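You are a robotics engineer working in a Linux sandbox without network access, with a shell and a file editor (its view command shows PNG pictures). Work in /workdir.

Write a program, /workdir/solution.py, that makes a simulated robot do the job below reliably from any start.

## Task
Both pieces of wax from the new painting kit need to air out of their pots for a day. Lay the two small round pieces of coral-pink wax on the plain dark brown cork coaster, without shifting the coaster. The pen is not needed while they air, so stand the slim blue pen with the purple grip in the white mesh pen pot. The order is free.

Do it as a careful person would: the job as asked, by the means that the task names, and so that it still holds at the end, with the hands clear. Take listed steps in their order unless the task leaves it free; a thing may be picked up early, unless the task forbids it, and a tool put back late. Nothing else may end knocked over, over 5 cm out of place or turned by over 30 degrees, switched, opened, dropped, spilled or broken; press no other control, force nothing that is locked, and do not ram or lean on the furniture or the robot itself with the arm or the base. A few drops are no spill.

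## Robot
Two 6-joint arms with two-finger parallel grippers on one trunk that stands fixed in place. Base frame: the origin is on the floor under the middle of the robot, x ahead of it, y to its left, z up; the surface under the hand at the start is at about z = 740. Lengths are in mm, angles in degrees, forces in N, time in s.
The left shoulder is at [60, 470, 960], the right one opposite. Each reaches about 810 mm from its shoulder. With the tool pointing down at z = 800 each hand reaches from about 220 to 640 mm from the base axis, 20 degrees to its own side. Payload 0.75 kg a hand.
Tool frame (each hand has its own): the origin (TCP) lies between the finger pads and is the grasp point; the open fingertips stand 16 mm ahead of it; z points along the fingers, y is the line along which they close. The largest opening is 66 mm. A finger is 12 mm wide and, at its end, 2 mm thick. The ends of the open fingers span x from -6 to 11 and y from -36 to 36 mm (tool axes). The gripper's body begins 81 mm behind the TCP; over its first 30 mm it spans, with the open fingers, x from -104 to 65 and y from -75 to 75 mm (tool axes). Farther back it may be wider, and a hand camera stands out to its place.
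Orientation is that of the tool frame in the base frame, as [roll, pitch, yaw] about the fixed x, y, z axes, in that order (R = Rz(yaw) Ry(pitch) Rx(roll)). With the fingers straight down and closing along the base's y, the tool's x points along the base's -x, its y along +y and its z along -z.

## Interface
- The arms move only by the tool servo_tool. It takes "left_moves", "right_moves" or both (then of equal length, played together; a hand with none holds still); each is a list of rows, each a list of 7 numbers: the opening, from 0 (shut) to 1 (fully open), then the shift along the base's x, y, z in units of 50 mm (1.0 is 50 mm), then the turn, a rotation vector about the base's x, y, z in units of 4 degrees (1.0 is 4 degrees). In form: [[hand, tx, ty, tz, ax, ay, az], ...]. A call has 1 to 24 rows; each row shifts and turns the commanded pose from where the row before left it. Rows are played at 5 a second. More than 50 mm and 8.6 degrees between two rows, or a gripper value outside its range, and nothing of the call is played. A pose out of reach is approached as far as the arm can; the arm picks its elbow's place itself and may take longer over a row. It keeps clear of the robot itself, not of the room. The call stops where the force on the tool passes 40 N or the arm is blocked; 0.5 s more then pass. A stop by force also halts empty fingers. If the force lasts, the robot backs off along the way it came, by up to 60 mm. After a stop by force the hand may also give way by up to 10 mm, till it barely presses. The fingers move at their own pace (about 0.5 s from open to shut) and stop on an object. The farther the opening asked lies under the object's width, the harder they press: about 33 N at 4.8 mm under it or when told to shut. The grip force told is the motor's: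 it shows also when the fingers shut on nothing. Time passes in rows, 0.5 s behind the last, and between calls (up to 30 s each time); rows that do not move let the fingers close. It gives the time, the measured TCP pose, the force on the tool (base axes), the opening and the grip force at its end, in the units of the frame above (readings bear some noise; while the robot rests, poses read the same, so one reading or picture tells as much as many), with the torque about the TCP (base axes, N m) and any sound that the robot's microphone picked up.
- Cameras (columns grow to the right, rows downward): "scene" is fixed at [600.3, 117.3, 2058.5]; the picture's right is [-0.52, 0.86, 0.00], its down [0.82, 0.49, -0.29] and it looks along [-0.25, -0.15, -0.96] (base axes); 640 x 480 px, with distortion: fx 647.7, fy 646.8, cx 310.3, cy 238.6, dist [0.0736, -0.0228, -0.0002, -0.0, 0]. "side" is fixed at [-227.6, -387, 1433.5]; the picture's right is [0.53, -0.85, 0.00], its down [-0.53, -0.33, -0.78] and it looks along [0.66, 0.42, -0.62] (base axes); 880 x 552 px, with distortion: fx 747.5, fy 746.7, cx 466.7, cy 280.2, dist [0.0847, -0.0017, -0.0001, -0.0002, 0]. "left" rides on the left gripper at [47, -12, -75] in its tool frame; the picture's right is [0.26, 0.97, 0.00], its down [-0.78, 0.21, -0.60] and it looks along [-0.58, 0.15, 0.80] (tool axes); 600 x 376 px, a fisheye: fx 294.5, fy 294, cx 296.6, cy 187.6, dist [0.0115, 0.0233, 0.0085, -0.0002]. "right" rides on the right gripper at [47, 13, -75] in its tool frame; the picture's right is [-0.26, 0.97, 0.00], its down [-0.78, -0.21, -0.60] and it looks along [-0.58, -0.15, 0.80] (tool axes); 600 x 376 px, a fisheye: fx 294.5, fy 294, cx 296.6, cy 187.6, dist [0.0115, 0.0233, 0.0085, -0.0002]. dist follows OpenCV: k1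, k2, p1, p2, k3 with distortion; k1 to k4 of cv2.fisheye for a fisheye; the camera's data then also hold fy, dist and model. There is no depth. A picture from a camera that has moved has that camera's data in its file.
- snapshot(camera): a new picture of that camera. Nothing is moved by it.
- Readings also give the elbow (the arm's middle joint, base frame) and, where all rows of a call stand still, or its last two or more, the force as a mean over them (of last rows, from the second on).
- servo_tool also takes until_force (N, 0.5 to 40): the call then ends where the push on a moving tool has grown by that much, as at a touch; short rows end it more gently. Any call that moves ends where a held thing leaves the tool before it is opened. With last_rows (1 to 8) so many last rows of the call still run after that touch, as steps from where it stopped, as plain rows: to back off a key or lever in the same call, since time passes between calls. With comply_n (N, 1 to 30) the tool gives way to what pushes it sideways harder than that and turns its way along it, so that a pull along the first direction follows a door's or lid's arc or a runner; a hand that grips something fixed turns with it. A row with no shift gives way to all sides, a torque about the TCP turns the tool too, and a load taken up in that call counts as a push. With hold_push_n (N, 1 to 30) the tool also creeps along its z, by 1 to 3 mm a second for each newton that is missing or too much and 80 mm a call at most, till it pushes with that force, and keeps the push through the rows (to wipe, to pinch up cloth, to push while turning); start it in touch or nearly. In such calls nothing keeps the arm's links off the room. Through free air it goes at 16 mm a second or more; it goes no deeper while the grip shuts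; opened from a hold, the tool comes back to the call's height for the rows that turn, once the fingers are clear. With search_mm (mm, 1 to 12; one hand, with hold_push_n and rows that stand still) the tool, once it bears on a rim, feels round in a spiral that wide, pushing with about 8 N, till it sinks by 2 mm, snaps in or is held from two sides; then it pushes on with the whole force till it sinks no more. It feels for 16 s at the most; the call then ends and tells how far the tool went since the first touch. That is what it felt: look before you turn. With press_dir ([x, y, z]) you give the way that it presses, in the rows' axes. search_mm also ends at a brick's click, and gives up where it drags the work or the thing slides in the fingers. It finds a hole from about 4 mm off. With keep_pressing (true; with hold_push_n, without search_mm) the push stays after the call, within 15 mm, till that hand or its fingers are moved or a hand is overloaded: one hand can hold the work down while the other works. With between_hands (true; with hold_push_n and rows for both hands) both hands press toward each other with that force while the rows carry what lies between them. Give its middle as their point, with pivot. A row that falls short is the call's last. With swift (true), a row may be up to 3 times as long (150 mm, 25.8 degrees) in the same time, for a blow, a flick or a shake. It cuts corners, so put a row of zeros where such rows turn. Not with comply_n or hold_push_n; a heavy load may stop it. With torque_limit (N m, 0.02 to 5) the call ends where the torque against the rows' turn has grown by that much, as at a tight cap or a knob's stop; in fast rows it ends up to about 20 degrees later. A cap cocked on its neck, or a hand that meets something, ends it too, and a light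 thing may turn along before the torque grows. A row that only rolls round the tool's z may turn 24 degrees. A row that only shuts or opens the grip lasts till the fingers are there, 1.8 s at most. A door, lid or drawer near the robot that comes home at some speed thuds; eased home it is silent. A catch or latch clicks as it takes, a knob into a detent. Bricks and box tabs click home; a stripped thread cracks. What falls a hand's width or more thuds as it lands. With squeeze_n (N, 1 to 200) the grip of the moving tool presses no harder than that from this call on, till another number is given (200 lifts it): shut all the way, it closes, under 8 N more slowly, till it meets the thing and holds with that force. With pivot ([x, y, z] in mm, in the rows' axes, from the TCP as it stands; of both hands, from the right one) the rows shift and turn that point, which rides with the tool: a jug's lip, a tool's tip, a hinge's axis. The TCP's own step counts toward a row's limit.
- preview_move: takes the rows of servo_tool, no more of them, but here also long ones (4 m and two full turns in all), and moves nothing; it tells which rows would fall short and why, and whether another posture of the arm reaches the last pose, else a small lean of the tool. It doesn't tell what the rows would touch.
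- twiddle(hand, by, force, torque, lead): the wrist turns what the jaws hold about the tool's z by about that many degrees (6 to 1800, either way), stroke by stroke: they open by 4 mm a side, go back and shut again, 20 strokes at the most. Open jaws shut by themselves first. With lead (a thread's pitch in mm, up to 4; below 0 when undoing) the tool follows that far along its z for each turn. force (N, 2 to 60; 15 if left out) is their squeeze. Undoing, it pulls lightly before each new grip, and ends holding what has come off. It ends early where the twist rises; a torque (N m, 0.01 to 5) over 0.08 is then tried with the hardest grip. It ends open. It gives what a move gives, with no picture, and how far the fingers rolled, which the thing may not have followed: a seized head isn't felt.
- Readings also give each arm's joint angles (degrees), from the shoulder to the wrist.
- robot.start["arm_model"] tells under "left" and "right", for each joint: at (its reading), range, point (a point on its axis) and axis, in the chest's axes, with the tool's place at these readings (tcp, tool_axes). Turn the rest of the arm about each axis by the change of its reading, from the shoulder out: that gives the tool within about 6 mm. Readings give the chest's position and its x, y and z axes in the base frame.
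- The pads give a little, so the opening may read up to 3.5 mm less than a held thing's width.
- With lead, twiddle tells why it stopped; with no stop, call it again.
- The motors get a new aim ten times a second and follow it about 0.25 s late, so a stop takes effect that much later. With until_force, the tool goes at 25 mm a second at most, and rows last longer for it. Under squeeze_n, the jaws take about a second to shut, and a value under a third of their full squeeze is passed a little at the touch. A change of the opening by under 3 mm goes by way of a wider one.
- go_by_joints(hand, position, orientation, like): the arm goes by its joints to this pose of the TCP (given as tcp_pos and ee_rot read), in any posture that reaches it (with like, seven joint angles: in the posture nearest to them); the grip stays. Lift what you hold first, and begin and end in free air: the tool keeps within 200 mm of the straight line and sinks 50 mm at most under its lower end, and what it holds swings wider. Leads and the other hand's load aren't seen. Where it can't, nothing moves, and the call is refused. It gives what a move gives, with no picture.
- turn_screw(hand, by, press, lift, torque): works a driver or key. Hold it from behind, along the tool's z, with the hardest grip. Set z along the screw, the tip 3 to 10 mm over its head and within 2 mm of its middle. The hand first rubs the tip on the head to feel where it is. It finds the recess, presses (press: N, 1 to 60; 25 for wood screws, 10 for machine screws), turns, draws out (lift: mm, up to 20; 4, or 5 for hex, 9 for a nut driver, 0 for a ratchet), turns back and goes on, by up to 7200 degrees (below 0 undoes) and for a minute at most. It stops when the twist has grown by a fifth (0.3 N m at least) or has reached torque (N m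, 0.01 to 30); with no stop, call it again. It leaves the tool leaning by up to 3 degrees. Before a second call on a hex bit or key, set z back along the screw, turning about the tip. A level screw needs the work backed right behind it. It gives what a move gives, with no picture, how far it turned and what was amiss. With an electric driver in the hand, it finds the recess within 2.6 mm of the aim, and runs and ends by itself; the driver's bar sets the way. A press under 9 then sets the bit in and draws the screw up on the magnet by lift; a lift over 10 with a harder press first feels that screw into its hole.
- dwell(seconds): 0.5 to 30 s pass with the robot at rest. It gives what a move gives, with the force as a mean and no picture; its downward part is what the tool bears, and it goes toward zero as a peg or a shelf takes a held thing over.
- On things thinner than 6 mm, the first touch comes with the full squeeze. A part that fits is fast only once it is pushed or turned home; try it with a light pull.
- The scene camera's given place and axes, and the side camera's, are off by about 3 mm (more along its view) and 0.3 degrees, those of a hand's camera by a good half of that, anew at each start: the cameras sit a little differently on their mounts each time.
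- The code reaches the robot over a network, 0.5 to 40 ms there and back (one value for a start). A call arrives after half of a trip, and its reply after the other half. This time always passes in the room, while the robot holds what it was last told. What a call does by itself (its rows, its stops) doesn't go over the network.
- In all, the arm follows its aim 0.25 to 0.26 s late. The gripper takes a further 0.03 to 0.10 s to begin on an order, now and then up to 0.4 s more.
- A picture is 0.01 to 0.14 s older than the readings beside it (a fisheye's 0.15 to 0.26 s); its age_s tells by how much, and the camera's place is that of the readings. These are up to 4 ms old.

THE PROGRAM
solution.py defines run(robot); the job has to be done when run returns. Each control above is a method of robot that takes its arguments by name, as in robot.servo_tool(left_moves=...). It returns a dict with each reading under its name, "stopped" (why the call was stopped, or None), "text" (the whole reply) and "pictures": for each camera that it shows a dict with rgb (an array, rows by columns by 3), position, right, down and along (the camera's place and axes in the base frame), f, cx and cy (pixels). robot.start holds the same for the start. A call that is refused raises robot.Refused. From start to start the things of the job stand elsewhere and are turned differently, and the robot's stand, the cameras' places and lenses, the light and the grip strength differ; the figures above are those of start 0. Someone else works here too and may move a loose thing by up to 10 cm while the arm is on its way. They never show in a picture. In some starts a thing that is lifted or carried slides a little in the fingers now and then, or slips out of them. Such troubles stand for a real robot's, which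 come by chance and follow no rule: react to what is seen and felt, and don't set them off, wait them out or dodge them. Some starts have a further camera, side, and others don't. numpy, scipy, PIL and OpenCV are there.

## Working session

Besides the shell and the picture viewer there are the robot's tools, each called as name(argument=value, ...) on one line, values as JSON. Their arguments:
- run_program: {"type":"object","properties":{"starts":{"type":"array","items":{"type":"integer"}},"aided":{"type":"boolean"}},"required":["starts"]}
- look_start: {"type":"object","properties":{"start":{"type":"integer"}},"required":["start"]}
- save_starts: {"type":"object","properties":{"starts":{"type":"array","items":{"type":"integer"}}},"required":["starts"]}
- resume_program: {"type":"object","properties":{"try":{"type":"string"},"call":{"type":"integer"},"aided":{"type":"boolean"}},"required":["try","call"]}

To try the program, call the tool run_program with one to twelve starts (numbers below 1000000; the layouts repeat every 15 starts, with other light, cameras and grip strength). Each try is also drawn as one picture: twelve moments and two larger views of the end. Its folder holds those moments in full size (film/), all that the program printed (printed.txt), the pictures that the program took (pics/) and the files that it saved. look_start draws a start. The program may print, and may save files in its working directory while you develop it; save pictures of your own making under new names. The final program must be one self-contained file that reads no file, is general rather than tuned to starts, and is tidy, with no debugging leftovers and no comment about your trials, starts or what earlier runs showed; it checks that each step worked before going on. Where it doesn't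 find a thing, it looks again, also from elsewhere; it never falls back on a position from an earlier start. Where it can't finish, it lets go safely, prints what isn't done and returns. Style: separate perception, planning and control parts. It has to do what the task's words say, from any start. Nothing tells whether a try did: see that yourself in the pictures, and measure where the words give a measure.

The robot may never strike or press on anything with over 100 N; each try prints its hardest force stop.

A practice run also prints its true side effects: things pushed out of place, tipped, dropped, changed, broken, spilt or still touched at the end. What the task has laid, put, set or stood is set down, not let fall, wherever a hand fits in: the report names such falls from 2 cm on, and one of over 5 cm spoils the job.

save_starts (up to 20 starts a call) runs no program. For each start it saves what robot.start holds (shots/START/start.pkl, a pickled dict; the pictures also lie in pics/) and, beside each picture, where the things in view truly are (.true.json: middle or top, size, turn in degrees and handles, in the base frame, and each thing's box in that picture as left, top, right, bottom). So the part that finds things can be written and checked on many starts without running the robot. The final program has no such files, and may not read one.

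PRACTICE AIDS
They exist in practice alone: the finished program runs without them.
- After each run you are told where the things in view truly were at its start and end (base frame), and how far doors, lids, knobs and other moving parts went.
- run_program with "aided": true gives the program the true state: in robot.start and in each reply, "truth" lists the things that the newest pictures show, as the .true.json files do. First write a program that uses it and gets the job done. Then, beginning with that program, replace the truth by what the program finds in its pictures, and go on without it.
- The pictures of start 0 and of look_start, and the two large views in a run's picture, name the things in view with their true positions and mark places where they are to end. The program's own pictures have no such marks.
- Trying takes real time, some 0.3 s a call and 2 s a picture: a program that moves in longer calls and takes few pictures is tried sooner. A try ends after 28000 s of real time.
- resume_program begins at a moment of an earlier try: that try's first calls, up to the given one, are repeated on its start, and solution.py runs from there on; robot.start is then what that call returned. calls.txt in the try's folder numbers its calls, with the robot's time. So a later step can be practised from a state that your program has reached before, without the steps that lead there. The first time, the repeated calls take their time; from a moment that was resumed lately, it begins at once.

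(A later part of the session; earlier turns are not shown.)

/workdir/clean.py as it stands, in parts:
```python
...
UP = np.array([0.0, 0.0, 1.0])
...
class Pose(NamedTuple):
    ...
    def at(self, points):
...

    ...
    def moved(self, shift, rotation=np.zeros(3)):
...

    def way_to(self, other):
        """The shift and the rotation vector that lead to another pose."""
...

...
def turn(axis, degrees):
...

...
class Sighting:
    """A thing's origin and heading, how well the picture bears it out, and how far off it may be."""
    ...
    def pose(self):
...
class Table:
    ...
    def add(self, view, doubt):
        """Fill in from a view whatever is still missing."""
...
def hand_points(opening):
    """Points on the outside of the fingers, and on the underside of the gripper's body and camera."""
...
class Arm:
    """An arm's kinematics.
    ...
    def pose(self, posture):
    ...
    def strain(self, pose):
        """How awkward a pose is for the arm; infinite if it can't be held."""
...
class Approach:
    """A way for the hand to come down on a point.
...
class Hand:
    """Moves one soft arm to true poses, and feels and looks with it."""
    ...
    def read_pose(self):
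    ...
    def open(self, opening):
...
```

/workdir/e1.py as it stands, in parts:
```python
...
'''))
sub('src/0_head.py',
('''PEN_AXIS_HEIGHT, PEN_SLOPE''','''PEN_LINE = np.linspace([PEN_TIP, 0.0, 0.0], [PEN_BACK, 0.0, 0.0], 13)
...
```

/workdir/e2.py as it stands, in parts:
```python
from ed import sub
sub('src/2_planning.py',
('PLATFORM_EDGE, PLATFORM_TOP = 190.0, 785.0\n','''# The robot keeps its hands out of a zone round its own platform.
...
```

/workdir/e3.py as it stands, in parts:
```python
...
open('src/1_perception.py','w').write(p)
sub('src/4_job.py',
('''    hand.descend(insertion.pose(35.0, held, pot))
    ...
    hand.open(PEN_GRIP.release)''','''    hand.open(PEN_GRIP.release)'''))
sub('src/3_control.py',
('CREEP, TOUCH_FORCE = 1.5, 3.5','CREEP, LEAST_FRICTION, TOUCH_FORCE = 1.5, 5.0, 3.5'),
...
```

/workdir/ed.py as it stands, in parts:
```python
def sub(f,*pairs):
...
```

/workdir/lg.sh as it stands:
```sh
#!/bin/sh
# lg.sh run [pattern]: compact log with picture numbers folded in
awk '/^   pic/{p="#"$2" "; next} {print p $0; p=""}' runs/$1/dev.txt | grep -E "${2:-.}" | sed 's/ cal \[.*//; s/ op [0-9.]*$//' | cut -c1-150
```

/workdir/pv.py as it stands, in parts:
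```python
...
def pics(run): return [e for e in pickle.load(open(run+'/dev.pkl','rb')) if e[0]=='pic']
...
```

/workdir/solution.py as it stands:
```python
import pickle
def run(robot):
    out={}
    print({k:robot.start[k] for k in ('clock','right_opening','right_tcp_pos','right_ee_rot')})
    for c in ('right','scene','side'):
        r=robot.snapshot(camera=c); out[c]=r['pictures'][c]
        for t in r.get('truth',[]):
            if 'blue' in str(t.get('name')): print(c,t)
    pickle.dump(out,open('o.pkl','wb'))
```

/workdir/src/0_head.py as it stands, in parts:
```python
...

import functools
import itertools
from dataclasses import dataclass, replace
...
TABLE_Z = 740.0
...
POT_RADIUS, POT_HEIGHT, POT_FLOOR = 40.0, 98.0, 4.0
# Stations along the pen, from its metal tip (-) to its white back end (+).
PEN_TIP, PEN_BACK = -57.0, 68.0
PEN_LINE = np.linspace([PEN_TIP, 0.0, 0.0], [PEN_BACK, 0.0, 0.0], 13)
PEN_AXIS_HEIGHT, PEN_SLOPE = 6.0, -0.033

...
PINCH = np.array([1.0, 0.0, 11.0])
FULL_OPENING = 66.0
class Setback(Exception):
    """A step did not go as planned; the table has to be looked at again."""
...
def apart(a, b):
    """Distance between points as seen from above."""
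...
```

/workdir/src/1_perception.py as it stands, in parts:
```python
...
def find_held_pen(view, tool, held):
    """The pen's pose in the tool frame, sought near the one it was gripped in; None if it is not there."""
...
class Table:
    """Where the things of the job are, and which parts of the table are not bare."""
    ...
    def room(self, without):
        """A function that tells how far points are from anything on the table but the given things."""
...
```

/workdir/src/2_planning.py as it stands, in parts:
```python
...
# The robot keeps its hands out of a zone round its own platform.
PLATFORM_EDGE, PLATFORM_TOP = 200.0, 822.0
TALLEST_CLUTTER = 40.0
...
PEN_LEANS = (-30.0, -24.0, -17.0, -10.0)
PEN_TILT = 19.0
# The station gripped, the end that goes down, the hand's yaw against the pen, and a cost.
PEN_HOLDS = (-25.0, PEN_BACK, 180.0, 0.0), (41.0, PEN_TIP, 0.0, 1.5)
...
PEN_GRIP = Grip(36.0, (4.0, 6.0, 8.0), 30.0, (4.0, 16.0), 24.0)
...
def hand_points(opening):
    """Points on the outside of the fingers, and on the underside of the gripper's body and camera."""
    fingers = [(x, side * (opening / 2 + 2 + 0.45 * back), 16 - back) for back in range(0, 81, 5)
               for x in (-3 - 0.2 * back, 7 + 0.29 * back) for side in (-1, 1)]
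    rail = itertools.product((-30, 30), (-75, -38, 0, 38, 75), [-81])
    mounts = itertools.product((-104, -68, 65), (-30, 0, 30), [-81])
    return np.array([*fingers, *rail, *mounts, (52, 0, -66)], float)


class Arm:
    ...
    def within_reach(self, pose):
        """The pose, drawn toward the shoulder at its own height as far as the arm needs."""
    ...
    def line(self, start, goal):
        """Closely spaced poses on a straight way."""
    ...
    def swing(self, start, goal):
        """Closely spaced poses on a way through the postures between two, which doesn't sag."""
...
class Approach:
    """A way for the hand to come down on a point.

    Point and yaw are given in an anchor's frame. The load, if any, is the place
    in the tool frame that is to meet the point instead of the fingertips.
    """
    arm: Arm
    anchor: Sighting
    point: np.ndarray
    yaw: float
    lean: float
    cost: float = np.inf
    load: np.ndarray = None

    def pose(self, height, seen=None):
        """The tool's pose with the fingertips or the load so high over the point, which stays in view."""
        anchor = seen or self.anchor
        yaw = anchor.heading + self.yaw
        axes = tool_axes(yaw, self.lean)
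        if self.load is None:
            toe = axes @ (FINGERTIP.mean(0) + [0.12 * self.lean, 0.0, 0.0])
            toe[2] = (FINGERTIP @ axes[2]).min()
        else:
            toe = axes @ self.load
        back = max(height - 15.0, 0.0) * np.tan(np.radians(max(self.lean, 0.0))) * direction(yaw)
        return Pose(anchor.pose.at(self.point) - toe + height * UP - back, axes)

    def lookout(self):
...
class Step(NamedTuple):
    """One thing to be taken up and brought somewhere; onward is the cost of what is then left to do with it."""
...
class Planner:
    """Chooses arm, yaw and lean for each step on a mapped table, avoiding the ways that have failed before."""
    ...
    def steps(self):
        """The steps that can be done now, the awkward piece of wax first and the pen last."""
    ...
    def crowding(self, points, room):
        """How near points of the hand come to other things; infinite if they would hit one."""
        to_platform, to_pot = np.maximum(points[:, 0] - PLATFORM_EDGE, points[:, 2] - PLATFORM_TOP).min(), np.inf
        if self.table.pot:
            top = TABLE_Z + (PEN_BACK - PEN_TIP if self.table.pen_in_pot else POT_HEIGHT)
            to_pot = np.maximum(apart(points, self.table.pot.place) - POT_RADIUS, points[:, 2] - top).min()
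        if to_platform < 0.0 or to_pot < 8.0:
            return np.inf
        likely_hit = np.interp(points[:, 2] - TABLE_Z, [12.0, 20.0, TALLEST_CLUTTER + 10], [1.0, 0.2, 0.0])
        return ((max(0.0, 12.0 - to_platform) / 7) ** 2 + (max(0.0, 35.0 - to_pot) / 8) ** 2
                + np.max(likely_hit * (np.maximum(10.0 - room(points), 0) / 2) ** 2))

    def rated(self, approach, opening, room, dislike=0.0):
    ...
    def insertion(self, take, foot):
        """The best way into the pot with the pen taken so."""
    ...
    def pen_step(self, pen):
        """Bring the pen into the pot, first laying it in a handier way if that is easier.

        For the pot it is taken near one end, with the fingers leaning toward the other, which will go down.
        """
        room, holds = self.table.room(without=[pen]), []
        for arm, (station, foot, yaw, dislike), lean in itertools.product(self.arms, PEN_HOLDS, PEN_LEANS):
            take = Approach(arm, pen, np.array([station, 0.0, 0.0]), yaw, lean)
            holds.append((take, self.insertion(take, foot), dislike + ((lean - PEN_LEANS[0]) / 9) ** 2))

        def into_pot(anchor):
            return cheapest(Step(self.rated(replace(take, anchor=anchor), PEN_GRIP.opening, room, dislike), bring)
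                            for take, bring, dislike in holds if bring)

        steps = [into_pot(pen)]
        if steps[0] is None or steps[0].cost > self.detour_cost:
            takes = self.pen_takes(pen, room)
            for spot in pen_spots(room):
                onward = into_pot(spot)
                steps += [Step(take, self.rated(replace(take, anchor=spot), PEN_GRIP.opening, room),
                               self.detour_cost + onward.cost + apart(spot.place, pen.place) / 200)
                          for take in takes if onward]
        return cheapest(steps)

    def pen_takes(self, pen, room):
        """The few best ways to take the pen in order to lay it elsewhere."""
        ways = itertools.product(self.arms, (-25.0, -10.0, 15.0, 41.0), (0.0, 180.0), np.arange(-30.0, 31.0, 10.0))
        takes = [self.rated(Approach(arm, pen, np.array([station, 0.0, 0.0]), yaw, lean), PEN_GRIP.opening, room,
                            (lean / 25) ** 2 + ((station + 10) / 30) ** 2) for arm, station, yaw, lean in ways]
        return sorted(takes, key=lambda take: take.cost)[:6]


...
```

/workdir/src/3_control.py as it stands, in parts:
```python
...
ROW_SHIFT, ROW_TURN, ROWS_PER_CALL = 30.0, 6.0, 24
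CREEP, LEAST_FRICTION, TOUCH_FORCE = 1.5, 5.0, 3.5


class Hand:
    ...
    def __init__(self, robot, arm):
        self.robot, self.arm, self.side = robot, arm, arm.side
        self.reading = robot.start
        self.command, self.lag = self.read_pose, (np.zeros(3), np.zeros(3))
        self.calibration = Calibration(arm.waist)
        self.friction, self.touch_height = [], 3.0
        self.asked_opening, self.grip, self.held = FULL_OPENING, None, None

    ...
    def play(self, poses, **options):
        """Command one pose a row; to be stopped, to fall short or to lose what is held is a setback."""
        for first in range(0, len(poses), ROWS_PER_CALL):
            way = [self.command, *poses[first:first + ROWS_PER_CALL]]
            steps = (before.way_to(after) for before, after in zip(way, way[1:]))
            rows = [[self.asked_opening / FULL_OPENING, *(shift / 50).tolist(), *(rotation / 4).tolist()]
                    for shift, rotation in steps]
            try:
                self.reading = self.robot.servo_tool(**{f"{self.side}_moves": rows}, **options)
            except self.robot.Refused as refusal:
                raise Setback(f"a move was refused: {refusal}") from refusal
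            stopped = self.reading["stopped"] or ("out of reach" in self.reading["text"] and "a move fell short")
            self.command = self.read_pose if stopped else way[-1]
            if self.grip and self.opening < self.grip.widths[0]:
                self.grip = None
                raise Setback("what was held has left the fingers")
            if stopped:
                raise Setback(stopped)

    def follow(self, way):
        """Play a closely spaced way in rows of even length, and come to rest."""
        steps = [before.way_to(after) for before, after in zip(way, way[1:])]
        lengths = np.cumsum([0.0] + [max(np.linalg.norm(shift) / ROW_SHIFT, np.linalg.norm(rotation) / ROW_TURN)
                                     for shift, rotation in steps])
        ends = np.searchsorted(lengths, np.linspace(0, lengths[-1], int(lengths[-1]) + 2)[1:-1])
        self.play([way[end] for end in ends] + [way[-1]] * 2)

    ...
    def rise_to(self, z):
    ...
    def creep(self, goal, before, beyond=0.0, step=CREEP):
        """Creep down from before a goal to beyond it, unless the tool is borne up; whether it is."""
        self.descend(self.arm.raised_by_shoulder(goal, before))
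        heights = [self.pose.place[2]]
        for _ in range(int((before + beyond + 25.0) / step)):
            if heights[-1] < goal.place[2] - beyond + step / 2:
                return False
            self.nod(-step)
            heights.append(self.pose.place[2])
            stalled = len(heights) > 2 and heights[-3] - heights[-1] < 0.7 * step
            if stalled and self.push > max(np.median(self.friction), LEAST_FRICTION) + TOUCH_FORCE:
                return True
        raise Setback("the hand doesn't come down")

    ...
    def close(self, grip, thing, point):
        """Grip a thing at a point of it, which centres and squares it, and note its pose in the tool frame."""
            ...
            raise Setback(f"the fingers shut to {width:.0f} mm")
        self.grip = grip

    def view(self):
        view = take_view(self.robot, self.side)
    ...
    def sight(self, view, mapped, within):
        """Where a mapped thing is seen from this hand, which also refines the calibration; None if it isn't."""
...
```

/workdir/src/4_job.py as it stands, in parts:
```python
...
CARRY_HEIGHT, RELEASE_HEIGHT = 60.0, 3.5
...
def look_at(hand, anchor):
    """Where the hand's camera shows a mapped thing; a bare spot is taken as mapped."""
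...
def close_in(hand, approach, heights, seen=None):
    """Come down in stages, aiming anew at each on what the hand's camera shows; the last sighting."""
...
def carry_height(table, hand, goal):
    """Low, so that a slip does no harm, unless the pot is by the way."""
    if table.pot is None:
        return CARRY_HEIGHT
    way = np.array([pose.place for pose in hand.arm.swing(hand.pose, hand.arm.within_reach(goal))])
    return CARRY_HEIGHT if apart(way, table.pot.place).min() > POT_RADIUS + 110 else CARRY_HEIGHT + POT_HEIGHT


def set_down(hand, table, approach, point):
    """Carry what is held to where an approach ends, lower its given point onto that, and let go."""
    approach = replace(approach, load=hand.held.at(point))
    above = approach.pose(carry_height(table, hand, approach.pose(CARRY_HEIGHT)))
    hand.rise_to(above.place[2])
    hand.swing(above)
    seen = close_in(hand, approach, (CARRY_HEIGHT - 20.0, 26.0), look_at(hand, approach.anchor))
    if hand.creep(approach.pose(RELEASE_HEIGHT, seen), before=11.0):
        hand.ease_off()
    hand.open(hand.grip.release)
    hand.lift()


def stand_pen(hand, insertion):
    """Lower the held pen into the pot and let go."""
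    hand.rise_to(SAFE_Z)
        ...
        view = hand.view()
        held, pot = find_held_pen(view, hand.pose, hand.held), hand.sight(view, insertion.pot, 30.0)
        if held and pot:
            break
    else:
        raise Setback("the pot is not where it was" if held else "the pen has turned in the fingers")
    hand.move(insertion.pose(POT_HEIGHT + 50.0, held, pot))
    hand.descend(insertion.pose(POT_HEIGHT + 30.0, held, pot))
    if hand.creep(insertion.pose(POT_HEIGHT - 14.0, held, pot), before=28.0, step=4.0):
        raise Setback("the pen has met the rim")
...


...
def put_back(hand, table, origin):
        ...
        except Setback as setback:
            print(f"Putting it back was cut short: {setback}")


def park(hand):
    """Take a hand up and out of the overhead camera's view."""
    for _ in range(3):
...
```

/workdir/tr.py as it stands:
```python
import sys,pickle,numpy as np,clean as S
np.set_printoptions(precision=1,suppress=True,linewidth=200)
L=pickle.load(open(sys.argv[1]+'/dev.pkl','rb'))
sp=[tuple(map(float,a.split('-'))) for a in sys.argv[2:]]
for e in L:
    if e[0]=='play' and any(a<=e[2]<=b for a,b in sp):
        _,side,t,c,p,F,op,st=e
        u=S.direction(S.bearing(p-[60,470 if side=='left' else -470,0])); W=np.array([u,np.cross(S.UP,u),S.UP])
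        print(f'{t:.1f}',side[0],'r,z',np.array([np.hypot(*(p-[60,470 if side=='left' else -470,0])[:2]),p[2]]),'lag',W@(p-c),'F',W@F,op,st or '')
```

```bash
cd /workdir && ./lg.sh 011_start12 . | grep -B14 -A14 "doesn't come" | cut -c1-170;  for s in 9 10 11 12 13; do ./lg.sh 011_start$s 'held pen|rim|TAKE pen|closed' | tr '\n' ';' | sed 's/ \[[0-9.,-]*\];/;/g'; echo; done
```

```text
76 l move [299.7,-5.,975.] err [-0.9,1.8,-28.8] [2.6,1.2,0.1] F [-0.2,1.2,-7.7]
80 l swing [299.9,469.9,1000.1] err [-1.8,-4.1,-3.5] [0.3,0.2,-0.6] F [12.7,-2.1,3.7]
#16 survey wax[235.5,-27.2,740.]q0.93 wax[403.5,136.5,740.]q0.87 coaster[313.6,154.6,740.]q0.93 pen[332.,-128.8,740.]q0.68 pot[536.5,-173.5,740.]q0.47
TAKE wax left lean 0.0 yaw 4 [0.,0.,0.] cost 6.9
83 l opened 46.0 [297.8,465.9,996.6]
87 l swing [237.4,-27.,976.] err [-0.5,2.4,-4.6] [1.,-1.3,-0.2] F [-7.8,24.3,-6.2]
#17 87 l calib [3.6,3.9,0.1,2.2,1.4,-3.3] ['wax', 'coaster', 'pen']
89 l move [237.4,-27.,856.] err [-4.1,0.1,-1.5] [0.5,-1.7,-0.4] F [1.1,-4.,5.5]
#18 89 l sight wax [-1.1,0.1,0.4] 0.0 0.98 tool [4.1,-0.7,114.2]
90 l move [236.3,-26.9,806.4] err [0.4,-0.4,-0.] [0.1,-0.1,0.1] F [1.2,-3.8,5.]
#19 90 l sight wax [-0.5,0.,0.4] 0.0 0.97 tool [2.5,0.4,66.]
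91 l move [236.9,-27.,781.4] err [0.7,-0.5,1.6] [0.1,0.1,0.] F [1.,-4.6,6.]
#20 91 l sight wax [0.,0.,0.5] 0.0 0.95 tool [1.9,0.4,42.2]
92 l move [238.5,-29.8,767.5] err [-0.5,0.2,-0.6] [-0.1,0.4,-0.1] F [0.7,-4.,5.3]
creep SETBACK the hand doesn't come down
114 l move [238.,-26.5,975.] err [7.4,-14.6,6.6] [-1.2,-0.6,0.2] F [-0.4,0.,-8.]
119 l swing [299.9,469.9,1000.1] err [8.5,-16.,31.8] [-4.3,0.5,-0.2] F [13.1,-1.8,4.7]
#21 survey wax[235.4,-27.,740.]q0.88 wax[403.5,136.7,740.]q0.85 coaster[313.7,154.7,740.]q0.93 pen[331.8,-128.4,740.]q0.68 pot[536.5,-173.5,740.]q0.47
TAKE wax left lean 0.0 yaw -44 [0.,0.,0.] cost 0.0
121 l opened 46.0 [307.9,454.,1031.7]
124 l swing [405.,135.3,976.] err [6.2,-11.8,31.] [-3.6,3.3,0.4] F [-12.4,11.1,-5.1]
#22 124 l calib [-0.3,4.9,0.8,1.7,-0.,-2.8] ['wax', 'pen']
126 l move [405.,135.3,856.] err [6.6,-14.2,35.5] [-3.9,3.1,-0.2] F [1.8,-3.1,5.5]
#23 126 l sight wax [-1.6,1.6,0.9] -0.0 0.97 tool [23.6,18.5,149.3]
128 l move [403.4,136.9,806.9] err [1.,-1.5,-0.5] [0.1,-0.1,0.2] F [2.3,-2.,5.4]
#24 128 l sight wax [-0.6,0.5,0.3] -0.0 0.98 tool [3.6,-0.1,66.]
129 l move [404.4,135.8,781.3] err [-0.6,0.6,-0.2] [0.1,-0.1,-0.] F [2.8,-1.8,5.8]
#25 129 l sight wax [-0.4,-0.,0.5] -0.0 0.98 tool [0.9,-0.7,40.4]
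130 l move [406.9,133.,767.5] err [-1.,0.2,-0.4] [-0.2,0.3,0.2] F [-0.4,-1.1,5.4]
38 r closed 24.6 13.7;76 l closed 24.6 13.8;TAKE pen right lean -30.0 yaw 75 [41.,0.,0.] cost 1.6;123 r closed 6.6 21.4;#28 held pen ['[1.9,2.9,4.4]', '[-0.3,0.4,0.5]'];#29 rim ('[2.,3.,-2.]', 0.68);
42 r closed 24.7 12.5;82 l closed 24.7 12.5;139 l closed 24.7 12.0;TAKE pen right lean -30.0 yaw -13 [41.,0.,0.] cost 1.8;181 r closed 6.2 33.2;#40 held pen ['[0.5,-2.7,-0.1]', '[0.1,-2.9,-0.2]'];#41 rim ('[2.,-7.,0.]', 0.75);
30 l closed 24.6 14.0;69 l closed 24.6 13.9;TAKE pen right lean -24.0 yaw 86 [41.,0.,0.] cost 2.0;108 r closed 6.6 23.4;#24 held pen ['[0.6,0.1,-0.8]', '[0.1,-1.,-0.1]'];#25 rim ('[1.,-11.,2.]', 0.8);
43 r closed 24.5 13.8;139 l closed 24.5 12.4;TAKE pen right lean -24.0 yaw 25 [-25.,0.,0.] cost 0.7;176 r closed 12.2 21.0;#36 held pen ['[0.5,1.3,0.9]', '[-1.7,-0.9,3.8]'];#37 rim ('[4.,-7.,-6.]', 0.73);240 l closed 24.5 12.7;
44 l closed 24.7 13.1;85 l closed 24.7 13.2;TAKE pen right lean -17.0 yaw 247 [-25.,0.,0.] cost 6.0;124 r closed 11.8 33.2;#34 held pen ['[-2.2,-1.6,0.8]', '[0.4,-2.9,-1.3]'];#35 rim ('[0.,2.,-2.]', 0.7);
```

```bash
cd /workdir && python3 tr.py runs/011_start12 91-115 | cut -c1-150 | awk 'NR<12 || NR%4==0'; ./lg.sh 011_start12 'survey|TAKE|opened|creep|SETB' | head -12; python3 pv.py runs/011_start12 2 0.8 16 20
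```

```text
91.8 l r,z [525.1 767. ] lag [-0.5 -1.7  7.5] F [ 4.  -0.6  5.3] 46.0 
92.5 l r,z [524.8 765.5] lag [-0.3 -1.   7.5] F [ 4.7 -0.2  6.1] 46.0 
93.2 l r,z [524.5 764.3] lag [-0.1 -0.9  7.8] F [ 4.7 -0.5  4.9] 46.0 
93.9 l r,z [523.2 762. ] lag [-0.7 -1.   7. ] F [-2.9 -0.9  4.7] 46.0 
94.6 l r,z [522.6 760.5] lag [-0.8 -1.1  7. ] F [-2.6  0.2  5.1] 46.0 
95.3 l r,z [522.8 760.2] lag [ 0.  -1.   8.2] F [ 3.2 -0.7  5.6] 46.0 
96.1 l r,z [522.8 759.7] lag [ 0.6 -0.7  9.2] F [ 2.8 -1.   5.9] 46.0 
96.8 l r,z [522.7 759.5] lag [ 1.2 -0.7 10.5] F [ 1.5 -0.5  4.7] 46.0 
97.5 l r,z [522.5 759.3] lag [ 1.5 -0.7 11.8] F [1.  0.4 5.5] 46.0 
98.2 l r,z [522.2 759.4] lag [ 1.8 -0.7 13.4] F [0.7 0.1 3.7] 46.0 
98.9 l r,z [522.2 759.2] lag [ 2.5 -0.6 14.7] F [-0.5 -1.6  7.1] 46.0 
99.6 l r,z [522.2 759.2] lag [ 3.1 -0.6 16.2] F [-0.  -2.   6.6] 46.0 
102.5 l r,z [522.2 759.2] lag [ 5.7 -0.5 22.2] F [ 0.9 -0.8  6.5] 46.0 
105.3 l r,z [522.2 759.2] lag [ 8.3 -0.5 28.2] F [ 0.1 -0.3  6.8] 46.0 
108.2 l r,z [522.2 759.2] lag [11.  -0.4 34.2] F [ 1.2 -0.5  7.8] 46.0 
111.1 l r,z [522.2 759.2] lag [13.8 -0.4 40.1] F [-0.4  0.8  6.2] 46.0 
#0 survey wax[403.5,136.6,740.]q0.87 wax[437.6,-46.3,740.]q0.87 coaster[313.7,154.6,740.]q0.93 pen[332.,-128.7,740.]q0.68 pot[536.5,-173.5,740.]q0.47 
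TAKE wax right lean 8.0 yaw 48 [0.,0.,0.] cost 0.6
10 r opened 46.0 [301.6,-469.3,1003.9]
24 r creep True [441.,-44.7,764.2] fric [4.4,4.5,4.7] dz 3.6 tipz 747.4 F [-6.2,-6.7,8.7]
41 r creep True [438.4,-44.8,763.4] fric [4.4,3.9,4.2] dz -0.6 tipz 746.5 F [0.2,-1.,9.5]
54 r creep False [299.4,1.4,763.6] fric [4.8,5.7,4.1] dz -1.0 tipz 746.8 F [-7.9,-15.3,4.2]
56 r opened 35.2 [297.8,2.5,763.8]
#10 survey wax[298.9,-3.8,740.]q0.89 wax[403.5,136.5,740.]q0.87 coaster[313.7,154.6,740.]q0.93 pen[332.,-128.7,740.]q0.68 pot[536.5,-173.5,740.]q0.47 
TAKE wax left lean 0.0 yaw -63 [0.,0.,0.] cost 0.1
66 l opened 46.0 [299.8,469.8,1004.1]
#16 survey wax[235.5,-27.2,740.]q0.93 wax[403.5,136.5,740.]q0.87 coaster[313.6,154.6,740.]q0.93 pen[332.,-128.8,740.]q0.68 pot[536.5,-173.5,740.]q0.47
TAKE wax left lean 0.0 yaw 4 [0.,0.,0.] cost 6.9
```

View /workdir/v/a.png

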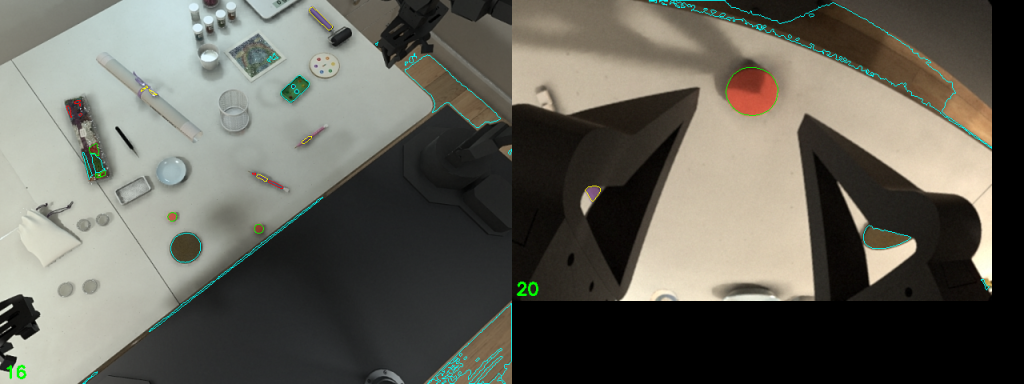

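```bash
cd /workdir && grep -n -E ' (9[1-6]\.[0-9]) s' runs/011_start12/calls.txt; cp clean.py solution.py; cat >> solution.py <<'E'

def run(robot):
    arm=Arm(robot.start,'left'); p=Pose(np.array(robot.start['left_tcp_pos']),turn('xyz',robot.start['left_ee_rot']))
    print(p.place, robot.start['left_ee_rot']); pts=p.at(hand_points(46.0)); print(np.round(pts[-19:]).tolist())
    for k in range(5):
        r=robot.servo_tool(left_moves=[[46/66,0,0,-2.0/50,0,0,0]])
        print(r['left_tcp_pos'],r['stopped'],repr(r['text'][:330]) if k in (1,4) else '', [x for x in r if x not in robot.start])
    print(r['text'][330:])
E
```

```text
87:87 91.8 s servo_tool
88:88 92.5 s servo_tool
89:89 93.2 s servo_tool
90:90 93.9 s servo_tool
91:91 94.6 s servo_tool
92:92 95.3 s servo_tool
93:93 96.1 s servo_tool
94:94 96.8 s servo_tool
```

resume_program(try="011_start12", call=91, aided=true)

```text
start 12: the program ran to its end; ended at 98 s after 5 calls; force stops 0; side effects: none; picture: runs/013_start12/film.png
truly, at the start (base frame, mm): piece of pink wax middle [395.0, 142.0, 743.0], turned -27.0 degrees; round cork coaster middle [306.0, 160.0, 742.0], turned 7.0 degrees; piece of pink wax middle [429.0, -39.0, 743.0], turned -160.0 degrees; blue drill pen middle [324.0, -121.0, 746.0], turned -155.0 degrees; pen pot top [528.0, -165.0, 744.0], turned -159.0 degrees; white drill tray middle [520.0, 185.0, 745.0], turned -96.0 degrees; small glazed dish middle [502.0, 72.0, 748.0], turned -90.0 degrees; clear wax pot middle [498.0, 290.0, 747.0], turned -90.0 degrees; multi-placer of the blue drill pen middle [270.0, -147.0, 744.0], turned -155.0 degrees; clear wax pot middle [515.0, 335.0, 747.0], turned -90.0 degrees; pen pot middle [528.0, -165.0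, 789.0], turned -159.0 degrees; lid of the clear wax pot middle [370.0, 400.0, 744.0], turned -90.0 degrees; pink drill pen middle [350.0, -300.0, 746.0], turned -90.0 degrees; long drawstring middle [588.0, 359.0, 747.0]; black pointed tweezers middle [657.0, 120.0, 740.0], turned -90.0 degrees; upper arm of the tweezers middle [670.0, 120.0, 743.0], turned to -0.0 degrees (shut 0.0, open 3.0)
truly, at the end (base frame, mm): piece of pink wax middle [395.0, 142.0, 743.0], turned -27.0 degrees; round cork coaster middle [306.0, 160.0, 742.0], turned 7.0 degrees; piece of pink wax middle [229.0, -20.0, 743.0], turned -144.0 degrees; blue drill pen middle [324.0, -121.0, 746.0], turned -155.0 degrees; pen pot top [528.0, -165.0, 744.0], turned -159.0 degrees; multi-placer of the blue drill pen middle [270.0, -147.0, 744.0], turned -155.0 degrees; multi-placer of the pink drill pen middle [350.0, -360.0, 744.0], turned -90.0 degrees; small glazed dish middle [502.0, 72.0, 748.0], turned -90.0 degrees; pink drill pen middle [350.0, -300.0, 746.0], turned -90.0 degrees; yellow flat-backed gem middle [494.0, -397.0, 744.0], turned -90.0 degrees; blue flat-backed gem middle [491.0, -370.0, 744.0], turned -90.0 degrees; gummed plywood gem blank middle [510.0, -495.0, 742.0], turned -90.0 degrees; pen pot middle [528.0, -165.0, 789.0], turned -159.0 degrees; green drill tray middle [500.0, -370.0, 745.0], turned -82.0 degrees; orange flat-backed gem middle [513.0, -400.0, 744.0], turned -90.0 degrees; red flat-backed gem middle [487.0, -343.0, 744.0], turned -90.0 degrees
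truly, parts that move: upper arm of the tweezers turns from 0 (shut) to 3 (open) degrees: -0 at the start, -0 to -0 on the way, -0 at the end
[229.4 -24.5 760.5] [-177.5, -1.3, -172.3]
[[266.0, -54.0, 842.0], [260.0, -17.0, 841.0], [255.0, 21.0, 839.0], [250.0, 58.0, 837.0], [211.0, -99.0, 845.0], [206.0, -62.0, 844.0], [201.0, -25.0, 842.0], [196.0, 13.0, 840.0], [191.0, 49.0, 839.0], [338.0, -37.0, 840.0], [334.0, -7.0, 839.0], [330.0, 23.0, 838.0], [302.0, -41.0, 841.0], [298.0, -12.0, 840.0], [294.0, 18.0, 839.0], [170.0, -59.0, 844.0], [166.0, -29.0, 843.0], [162.0, 0.0, 842.0], [179.0, -28.0, 828.0]]
[229.5, -24.7, 760.1] None  []
[229.5, -24.4, 759.8] None 'clock: 96.0\nleft_tcp_pos: [229.5, -24.4, 759.8]\nleft_ee_rot: [-177.4, -1.3, -172.3]\nleft_force: [1.1, -2.3, 4.7]\nleft_torque: [0.35, 0.15, 0.01]\nleft_opening: 46.0\nleft_finger_force: 0.0\nleft_joint angles: [70.4, 47.4, 0.0, 74.8, 2.3, 55.6, 76.8]\nleft_elbow: [148.0, 224.0, 1118.9]\nright_tcp_pos: [310.2, -456.1, 1000.4]\nright_ee_' []
[229.4, -24.2, 759.6] None  []
[229.4, -24.1, 759.4] None  []
[229.5, -23.8, 759.1] None 'clock: 98.2\nleft_tcp_pos: [229.5, -23.8, 759.1]\nleft_ee_rot: [-177.5, -1.4, -172.3]\nleft_force: [-0.8, -0.7, 3.9]\nleft_torque: [0.32, 0.1, 0.05]\nleft_opening: 46.0\nleft_finger_force: 0.0\nleft_joint angles: [70.3, 47.4, 0.0, 74.9, 2.3, 55.6, 76.8]\nleft_elbow: [148.0, 224.0, 1118.9]\nright_tcp_pos: [310.2, -456.1, 1000.4]\nright_ee_' []
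rot: [175.2, 1.2, -179.4]
right_force: [4.9, -0.2, 0.1]
right_torque: [-0.03, 0.15, 0.03]
right_opening: 35.5
right_finger_force: 0.0
right_joint angles: [-0.6, -20.1, 0.0, 122.2, 4.9, 76.9, -2.4]
right_elbow: [12.8, -470.0, 1261.8]
left joints allow a turn about the tool's z of: [0.0, -20.0]
chest position: [-0.1, -0.1, 960.1]
chest axes: [[1.0, 0.0, 0.0], [0.0, 1.0, 0.0], [0.0, 0.0, 1.0]]
```

```bash
cd /workdir && cp clean.py solution.py; cat >> solution.py <<'E'

import re,pickle
def run(robot):
    arm=Arm(robot.start,'left'); h=Hand(robot,arm)
    r=robot.servo_tool(left_moves=[[46/66,0,0,0.6,0,0,0]]*4+[[46/66,0,0,0,0,0,0]]*2)
    h.reading=r
    cmd=Pose(h.read_pose.place+[0,0,10.],h.read_pose.axes)
    out=[];shown=0
    for x in (215.,235.,260.):
      for yaw in (20,-25,-70,-115,-160):
        for lean in (-30,-15,0,16):
            a=Approach(arm,Sighting('spot',np.array([x,60.,740.])),np.zeros(3),yaw,lean); top=a.pose(0.).moved(32*UP)
            if not np.isfinite(arm.strain(top)): continue
            s,w=cmd.way_to(top.moved(60*UP))
            rows=[[.7,*(s/50),*(w/4)],[.7,0,0,-1.2,0,0,0]]+[[.7,0,0,-3/50,0,0,0]]*22
            t=robot.preview_move(left_moves=[[float(v) for v in r] for r in rows])['text']
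            out.append((x,yaw,lean,tuple(top),t))
            if shown<2 and 'body' in t: print(t[:600]); shown+=1
    pickle.dump(out,open('o.pkl','wb'))
E
```

```text
(no output)
```

resume_program(try="011_start12", call=91)

```text
start 12: the program ran to its end; ended at 97 s after 61 calls; force stops 0; side effects: none; picture: runs/014_start12/film.png
truly, at the start (base frame, mm): piece of pink wax middle [395.0, 142.0, 743.0], turned -27.0 degrees; round cork coaster middle [306.0, 160.0, 742.0], turned 7.0 degrees; piece of pink wax middle [429.0, -39.0, 743.0], turned -160.0 degrees; blue drill pen middle [324.0, -121.0, 746.0], turned -155.0 degrees; pen pot top [528.0, -165.0, 744.0], turned -159.0 degrees; white drill tray middle [520.0, 185.0, 745.0], turned -96.0 degrees; small glazed dish middle [502.0, 72.0, 748.0], turned -90.0 degrees; clear wax pot middle [498.0, 290.0, 747.0], turned -90.0 degrees; multi-placer of the blue drill pen middle [270.0, -147.0, 744.0], turned -155.0 degrees; clear wax pot middle [515.0, 335.0, 747.0], turned -90.0 degrees; pen pot middle [528.0, -165.0, 789.0], turned -159.0 degrees; lid of the clear wax pot middle [370.0, 400.0, 744.0], turned -90.0 degrees; pink drill pen middle [350.0, -300.0, 746.0], turned -90.0 degrees; long drawstring middle [588.0, 359.0, 747.0]; black pointed tweezers middle [657.0, 120.0, 740.0], turned -90.0 degrees; upper arm of the tweezers middle [670.0, 120.0, 743.0], turned to -0.0 degrees (shut 0.0, open 3.0)
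truly, at the end (base frame, mm): piece of pink wax middle [395.0, 142.0, 743.0], turned -27.0 degrees; round cork coaster middle [306.0, 160.0, 742.0], turned 7.0 degrees; piece of pink wax middle [229.0, -20.0, 743.0], turned -144.0 degrees; blue drill pen middle [324.0, -121.0, 746.0], turned -155.0 degrees; pen pot top [528.0, -165.0, 744.0], turned -159.0 degrees; multi-placer of the blue drill pen middle [270.0, -147.0, 744.0], turned -155.0 degrees; multi-placer of the pink drill pen middle [350.0, -360.0, 744.0], turned -90.0 degrees; small glazed dish middle [502.0, 72.0, 748.0], turned -90.0 degrees; pink drill pen middle [350.0, -300.0, 746.0], turned -90.0 degrees; yellow flat-backed gem middle [494.0, -397.0, 744.0], turned -90.0 degrees; blue flat-backed gem middle [491.0, -370.0, 744.0], turned -90.0 degrees; gummed plywood gem blank middle [510.0, -495.0, 742.0], turned -90.0 degrees; green drill tray middle [500.0, -370.0, 745.0], turned -82.0 degrees; orange flat-backed gem middle [513.0, -400.0, 744.0], turned -90.0 degrees; red flat-backed gem middle [487.0, -343.0, 744.0], turned -90.0 degrees; purple flat-backed gem middle [510.0, -373.0, 744.0], turned -90.0 degrees
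truly, parts that move: upper arm of the tweezers turns from 0 (shut) to 3 (open) degrees: -0 at the start, -0 to -0 on the way, -0 at the end
left hand would fall short: row 8, 9, 10, 11, 12, 13, 14, 15, 16, 17, 18, 19, 20, 21, 22, 23, 24 (row 8: the arm would meet the robot's body; short by 6.0 mm and 0.0 degrees; no clear posture reaches the last pose from here; it does with the tool turned by [-5.0, 14.0, -1.0] degrees about the base axes)
left hand would fall short: row 2, 3, 4, 5, 6, 7, 8, 9, 10, 11, 12, 13, 14, 15, 16, 17, 18, 19, 20, 21, 22, 23, 24 (row 2: the arm would meet the robot's body; short by 6.0 mm and 0.0 degrees; no clear posture reaches the last pose from here; it does with the tool turned by [-10.0, 28.0, -2.0] degrees about the base axes)
```

```bash
cd /workdir && python3 - <<'E'
import pickle,re,numpy as np,clean as S
O=pickle.load(open('runs/014_start12/o.pkl','rb'))
pts=S.hand_points(46.0)
for x,yaw,lean,top,t in O:
    top=S.Pose(*top); m=re.search(r'\(row (\d+): ([^;]*); short by ([\d.]+)',t)
    if m:
        k=int(m[1]); h=32-3*(k-2)+float(m[3]); p=top.moved((h-32)*S.UP).at(pts)
        d=np.maximum(p[:,0]-200,p[:,2]-822); i=d.argmin()
        print(x,yaw,lean,'lowest tip h',round(h),m[2][-12:],'d',round(d[i]),'pt',pts[i].round(),p[i].round())
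    else:
        p=top.moved(-66*S.UP).at(pts); d=np.maximum(p[:,0]-200,p[:,2]-822); i=d.argmin(); print(x,yaw,lean,'free to -34; d',round(d[i]),pts[i].round(),p[i].round())
E
```

```text
215.0 20 -30 free to -34; d -1 [ 7. 25. 16.] [199.  81. 711.]
215.0 20 -15 free to -34; d -14 [ 30.  75. -81.] [186. 129. 808.]
215.0 20 0 lowest tip h 20 robot's body d -17 pt [ 20.  45. -29.] [183.  96. 805.]
215.0 20 16 lowest tip h 38 robot's body d -17 pt [ 16.  38. -14.] [183.  89. 804.]
215.0 -25 -30 free to -34; d -2 [  7. -25.  16.] [198.  40. 711.]
215.0 -25 -15 free to -34; d -18 [ 30. -61. -64.] [182.   8. 792.]
215.0 -25 0 lowest tip h 16 robot's body d -20 pt [ 20. -45. -29.] [180.  27. 801.]
215.0 -25 16 lowest tip h 37 robot's body d -19 pt [ 16. -38. -14.] [181.  33. 803.]
215.0 -70 -30 lowest tip h 8 robot's body d -25 pt [ 19. -43. -24.] [175.  43. 793.]
215.0 -70 -15 lowest tip h 29 robot's body d -21 pt [ 14. -36.  -9.] [179.  54. 798.]
215.0 -70 0 lowest tip h 42 robot's body d -20 pt [ 13. -34.  -4.] [179.  59. 802.]
215.0 -70 16 lowest tip h 49 robot's body d -19 pt [ 11. -32.   1.] [181.  60. 802.]
215.0 -115 -30 lowest tip h 56 robot's body d -15 pt [ -5. -30.   6.] [185.  65. 804.]
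215.0 -115 -15 lowest tip h 47 robot's body d -18 pt [ -6. -32.   1.] [182.  64. 801.]
215.0 -115 0 lowest tip h 38 robot's body d -20 pt [ -7. -34.  -4.] [180.  66. 798.]
215.0 -115 16 lowest tip h 25 robot's body d -22 pt [ -9. -38. -14.] [178.  73. 798.]
215.0 -160 -30 lowest tip h 51 robot's body d -12 pt [ -8. -36.  -9.] [186.  88. 810.]
215.0 -160 -15 lowest tip h 38 robot's body d -14 pt [ -9. -38. -14.] [186.  90. 805.]
215.0 -160 0 lowest tip h 10 robot's body d -17 pt [-14. -50. -39.] [183. 101. 805.]
215.0 -160 16 free to -34; d -13 [-30. -75. -81.] [184. 128. 809.]
235.0 20 -30 free to -34; d 16 [ 65.  30. -81.] [216.  85. 824.]
235.0 20 -15 free to -34; d -5 [ 65.  30. -81.] [190.  75. 817.]
235.0 20 0 free to -34; d -19 [ 65.   0. -81.] [176.  38. 803.]
235.0 20 16 lowest tip h 10 robot's body d -17 pt [ 24.  52. -44.] [183.  96. 803.]
235.0 -25 -30 free to -34; d 14 [ 65. -30. -81.] [214.  37. 824.]
235.0 -25 -15 free to -34; d -5 [ 65. -30. -81.] [188.  49. 817.]
235.0 -25 0 lowest tip h -22 robot's body d -16 pt [ 30. -61. -64.] [184.  17. 798.]
235.0 -25 16 lowest tip h 10 robot's body d -19 pt [ 24. -52. -44.] [180.  28. 803.]
235.0 -70 -30 free to -34; d -18 [ 30. -61. -64.] [182.  27. 792.]
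235.0 -70 -15 lowest tip h -18 robot's body d -21 pt [ 27. -56. -54.] [179.  48. 797.]
235.0 -70 0 lowest tip h -13 robot's body d -25 pt [ 27. -56. -54.] [173.  64. 797.]
235.0 -70 16 lowest tip h -7 robot's body d -29 pt [ 26. -54. -49.] [171.  78. 790.]
235.0 -115 -30 lowest tip h 32 robot's body d -16 pt [-104.  -30.  -81.] [150. -52. 806.]
235.0 -115 -15 lowest tip h -6 robot's body d -28 pt [-16. -54. -49.] [172.  53. 793.]
235.0 -115 0 lowest tip h -14 robot's body d -24 pt [-17. -56. -54.] [176.  67. 796.]
235.0 -115 16 lowest tip h -20 robot's body d -18 pt [-18. -59. -59.] [182.  84. 799.]
235.0 -160 -30 lowest tip h 35 robot's body d -13 pt [-104.  -30.  -81.] [ 96.  41. 809.]
235.0 -160 -15 lowest tip h -3 robot's body d -17 pt [-104.  -30.  -81.] [107.  45. 805.]
235.0 -160 0 free to -34; d -19 [-30. -75. -81.] [179. 120. 803.]
235.0 -160 16 free to -34; d -2 [-68. -30. -81.] [185.  74. 820.]
260.0 20 -30 free to -34; d 41 [ 65.  30. -81.] [241.  85. 824.]
260.0 20 -15 free to -34; d 15 [ 65.  30. -81.] [215.  75. 817.]
260.0 20 0 free to -34; d -9 [ 65.  30. -81.] [191.  67. 803.]
260.0 20 16 free to -34; d -31 [ 65.  30. -81.] [169.  59. 783.]
260.0 -25 -30 free to -34; d 39 [ 65. -30. -81.] [239.  37. 824.]
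260.0 -25 -15 free to -34; d 13 [ 65. -30. -81.] [213.  49. 817.]
260.0 -25 0 free to -34; d -10 [ 65. -30. -81.] [190.  59. 803.]
260.0 -25 16 free to -34; d -30 [ 65. -30. -81.] [170.  69. 783.]
260.0 -70 -30 free to -34; d -3 [ 30. -75. -81.] [197.  14. 807.]
260.0 -70 -15 free to -34; d -12 [ 30. -75. -81.] [188.  38. 808.]
260.0 -70 0 free to -34; d -19 [ 30. -75. -81.] [180.  61. 803.]
260.0 -70 16 free to -34; d -28 [ 30. -75. -81.] [172.  83. 793.]
260.0 -115 -30 lowest tip h 5 robot's body d -25 pt [-104.  -30.  -81.] [175. -52. 779.]
260.0 -115 -15 free to -34; d -29 [-30. -75. -81.] [169.  43. 793.]
260.0 -115 0 free to -34; d -19 [-30. -75. -81.] [179.  63. 803.]
260.0 -115 16 free to -34; d -10 [-30. -75. -81.] [190.  86. 809.]
260.0 -160 -30 lowest tip h 31 robot's body d -17 pt [-104.  -30.  -81.] [121.  41. 805.]
260.0 -160 -15 lowest tip h -3 robot's body d -17 pt [-104.  -30.  -81.] [132.  45. 805.]
260.0 -160 0 free to -34; d -19 [-104.  -30.  -81.] [150.  52. 803.]
260.0 -160 16 free to -34; d 8 [-104.  -30.  -81.] [177.  62. 830.]
```

```bash
cd /workdir && python3 - <<'E'
from ed import sub
sub('src/0_head.py',('PEN_TIP, PEN_BACK = -57.0, 68.0\n','PEN_TIP, PEN_BACK = -57.0, 68.0\nPEN_LENGTH = PEN_BACK - PEN_TIP\n'))
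sub('src/2_planning.py',
('PLATFORM_EDGE, PLATFORM_TOP = 200.0, 822.0','PLATFORM_EDGE, PLATFORM_TOP = 193.0, 819.0'),
('(52, 0, -66)]','(52, 0, -52)]'),
('TABLE_Z + (PEN_BACK - PEN_TIP if','TABLE_Z + (PEN_LENGTH if'),
('''    in the tool frame that is to meet the point instead of the fingertips.
''','''    in the tool frame that is to meet the point instead of the fingertips. Slant
    is how far out along the anchor's x the hand is for each millimetre of height.
'''),
('''    load: np.ndarray = None

''','''    load: np.ndarray = None
    slant: float = 0.0

'''),
('''        return Pose(anchor.pose.at(self.point) - toe + height * UP - back, axes)
''','''        out = [self.slant * min(height, PEN_LENGTH), 0.0, 0.0]
        return Pose(anchor.pose.at(self.point + out) - toe + height * UP - back, axes)
'''),
('''                steps += [Step(take, self.rated(replace(take, anchor=spot), PEN_GRIP.opening, room),
                               self.detour_cost + onward.cost + apart(spot.place, pen.place) / 200)
                          for take in takes if onward]
''','''                for take in takes if onward else ():
                    lay = self.rated(replace(take, anchor=spot, yaw=squared(take.yaw)), PEN_GRIP.opening, room)
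                    steps.append(Step(take, lay, self.detour_cost + onward.cost + apart(spot.place, pen.place) / 200))
'''),
('''        """The few best ways to take the pen in order to lay it elsewhere."""
        ways = itertools.product(self.arms, (-25.0, -10.0, 15.0, 41.0), (0.0, 180.0), np.arange(-30.0, 31.0, 10.0))
        takes = [self.rated(Approach(arm, pen, np.array([station, 0.0, 0.0]), yaw, lean), PEN_GRIP.opening, room,
                            (lean / 25) ** 2 + ((station + 10) / 30) ** 2) for arm, station, yaw, lean in ways]
        return sorted(takes, key=lambda take: take.cost)[:6]
''','''        """The few best ways to take the pen in order to lay it elsewhere, askew if need be."""
        ways = itertools.product(self.arms, (-25.0, -10.0, 15.0, 41.0), (0.0, 180.0), PEN_SKEWS, range(-30, 41, 10))
        takes = [self.rated(Approach(arm, pen, np.array([station, 0.0, 0.0]), yaw + skew, lean), PEN_GRIP.opening,
                            room, (lean / 25) ** 2 + ((station + 10) / 30) ** 2 + abs(skew) / 5)
                 for arm, station, yaw, skew, lean in ways]
        return sorted(takes, key=lambda take: take.cost)[:6]


def squared(yaw):
    """The hand's yaw against the pen once the shut fingers have turned it into line."""
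    return 180.0 * round(yaw / 180.0)
'''),
('PEN_TILT = 19.0\n','PEN_SKEWS = (0.0, -18.0, 18.0, -33.0, 33.0)\nPEN_TILT = 19.0\n'))
sub('src/3_control.py',
('CREEP, LEAST_FRICTION, TOUCH_FORCE = 1.5, 5.0, 3.5\n','CREEP, LEAST_FRICTION, TOUCH_FORCE = 1.5, 5.0, 3.5\nSLACK_FORCE, SLIDE_WIDTH = 6.0, 2.5\n'),
('self.asked_opening, self.grip, self.held = FULL_OPENING, None, None','self.asked_opening, self.grip, self.held, self.firm_width = FULL_OPENING, None, None, None'),
('to be stopped, to fall short or to lose what is held is a setback','a stop, a shortfall or a slip in the fingers is a setback'),
('''            if self.grip and self.opening < self.grip.widths[0]:
                self.grip = None
                raise Setback("what was held has left the fingers")
''','''            self.check_hold()
'''),
('''    def follow(self, way):''','''    def check_hold(self):
        if self.grip and self.opening < 1.0:
            self.grip = None
            raise Setback("what was held has left the fingers")
        if self.grip and self.firm_width and abs(self.opening - self.firm_width) > SLIDE_WIDTH:
            self.firm_width = None
            raise Setback("what is held has slid in the fingers")

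    def follow(self, way):'''),
('''        raise Setback("the hand doesn't come down")''','''        self.command = self.read_pose
        raise Setback("the hand doesn't come down")'''),
('''        self.grip = grip

''','''        self.grip, self.firm_width = grip, self.opening

    def slacken(self):
        """Hold so lightly that what is held can turn and slide."""
        self.firm_width = None
        self.play([self.command], squeeze_n=SLACK_FORCE)

'''))
sub('src/4_job.py',
('''    """Low, so that a slip does no harm, unless the pot is by the way."""
    if table.pot is None:
        return CARRY_HEIGHT
    way = np.array([pose.place for pose in hand.arm.swing(hand.pose, hand.arm.within_reach(goal))])
    return CARRY_HEIGHT if apart(way, table.pot.place).min() > POT_RADIUS + 110 else CARRY_HEIGHT + POT_HEIGHT
''','''    """Low, so that a slip does no harm, unless the pot is by the way or the hand is higher already."""
    way = np.array([pose.place for pose in hand.arm.swing(hand.pose, hand.arm.within_reach(goal))])
    by_pot = table.pot is not None and apart(way, table.pot.place).min() < POT_RADIUS + 110
    return max(CARRY_HEIGHT + by_pot * POT_HEIGHT, hand.pose.at(PINCH)[2] - TABLE_Z)
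'''),
('''    """Carry what is held to where an approach ends, lower its given point onto that, and let go."""
    approach = replace(approach, load=hand.held.at(point))
    above = approach.pose(carry_height(table, hand, approach.pose(CARRY_HEIGHT)))
    hand.rise_to(above.place[2])
    hand.swing(above)
    seen = close_in(hand, approach, (CARRY_HEIGHT - 20.0, 26.0), look_at(hand, approach.anchor))
''','''    """Carry what is held to where an approach ends, lower its given point onto that, and let go.

    The pen comes down slantwise in a slack grip, so that it lies down even if it has come to hang.
    """
    slant = -0.85 * np.sign(point[0]) if hand.grip is PEN_GRIP else 0.0
    approach = replace(approach, load=hand.held.at(point), slant=slant)
    height = carry_height(table, hand, approach.pose(CARRY_HEIGHT))
    hand.rise_to(approach.pose(height).place[2])
    hand.swing(approach.pose(height))
    if slant:
        hand.slacken()
    stages = [stage for stage in (PEN_LENGTH, 40.0, 26.0) if stage < height]
    seen = close_in(hand, approach, stages, look_at(hand, approach.anchor))
'''),
('''        held, pot = find_held_pen(view, hand.pose, hand.held), hand.sight(view, insertion.pot, 30.0)
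        if held and pot:
            break
    else:
        raise Setback("the pot is not where it was" if held else "the pen has turned in the fingers")
''','''        held, pot = find_held_pen(view, hand.pose, hand.held), hand.sight(view, insertion.pot, 30.0)
        if held is None:
            raise Setback("the pen doesn't show as it was gripped")
        if pot:
            break
    else:
        raise Setback("the pot is not where it was")
'''),
('''            print(f"Putting it back was cut short: {setback}")
''','''            print(f"Putting it back was cut short: {setback}")
    if hand.grip:
        with contextlib.suppress(Setback):
            hand.open(hand.grip.release)
'''))
sub('src/0_head.py',('import functools\n','import contextlib\nimport functools\n'))
E
./build.sh dev; cat > dbg14.py <<'E'
import pv,clean as S,numpy as np,pickle,time
st=pickle.load(open('shots/14/start.pkl','rb'))
arms=[S.Arm(st,s) for s in('left','right')]; print(arms[0].longest,arms[0].hand)
P=pv.pics('runs/011_start14')
t=S.Table(pv.view(P[32])); t.add(pv.view(P[33]),8.0); pl=S.Planner(arms,t,[],0); t0=time.time()
print(t.pen)
for a in pl.pen_takes(t.pen,t.room([t.pen])): print(a.arm.side,a.point,a.yaw,a.lean,round(a.cost,1))
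s=pl.pen_step(t.pen); print(s and (s.take.cost,s.bring.cost,s.onward,s.bring.anchor),time.time()-t0)
E
python3 dbg14.py
```

```text
589.8618010787798 199.7066348422105
Sighting(kind='pen', place=array([ 673.5774292 , -281.00325769,  740.        ]), heading=np.float64(130.6320950398121), quality=np.float64(0.6855301995403649), doubt=8.0)
right [-25.   0.   0.] 213.0 30 38.6
right [-25.   0.   0.] 198.0 30 39.1
right [15.  0.  0.] 213.0 20 39.6
right [-10.   0.   0.] 213.0 20 39.8
right [15.  0.  0.] 213.0 30 40.8
right [-10.   0.   0.] 213.0 30 40.9
(np.float64(38.5806594066432), np.float64(1.9050458822143725), np.float64(11.732027657889153), Sighting(kind='spot', place=array([350., -60., 740.]), heading=315, quality=1.0, doubt=0.0)) 0.7277193069458008
```

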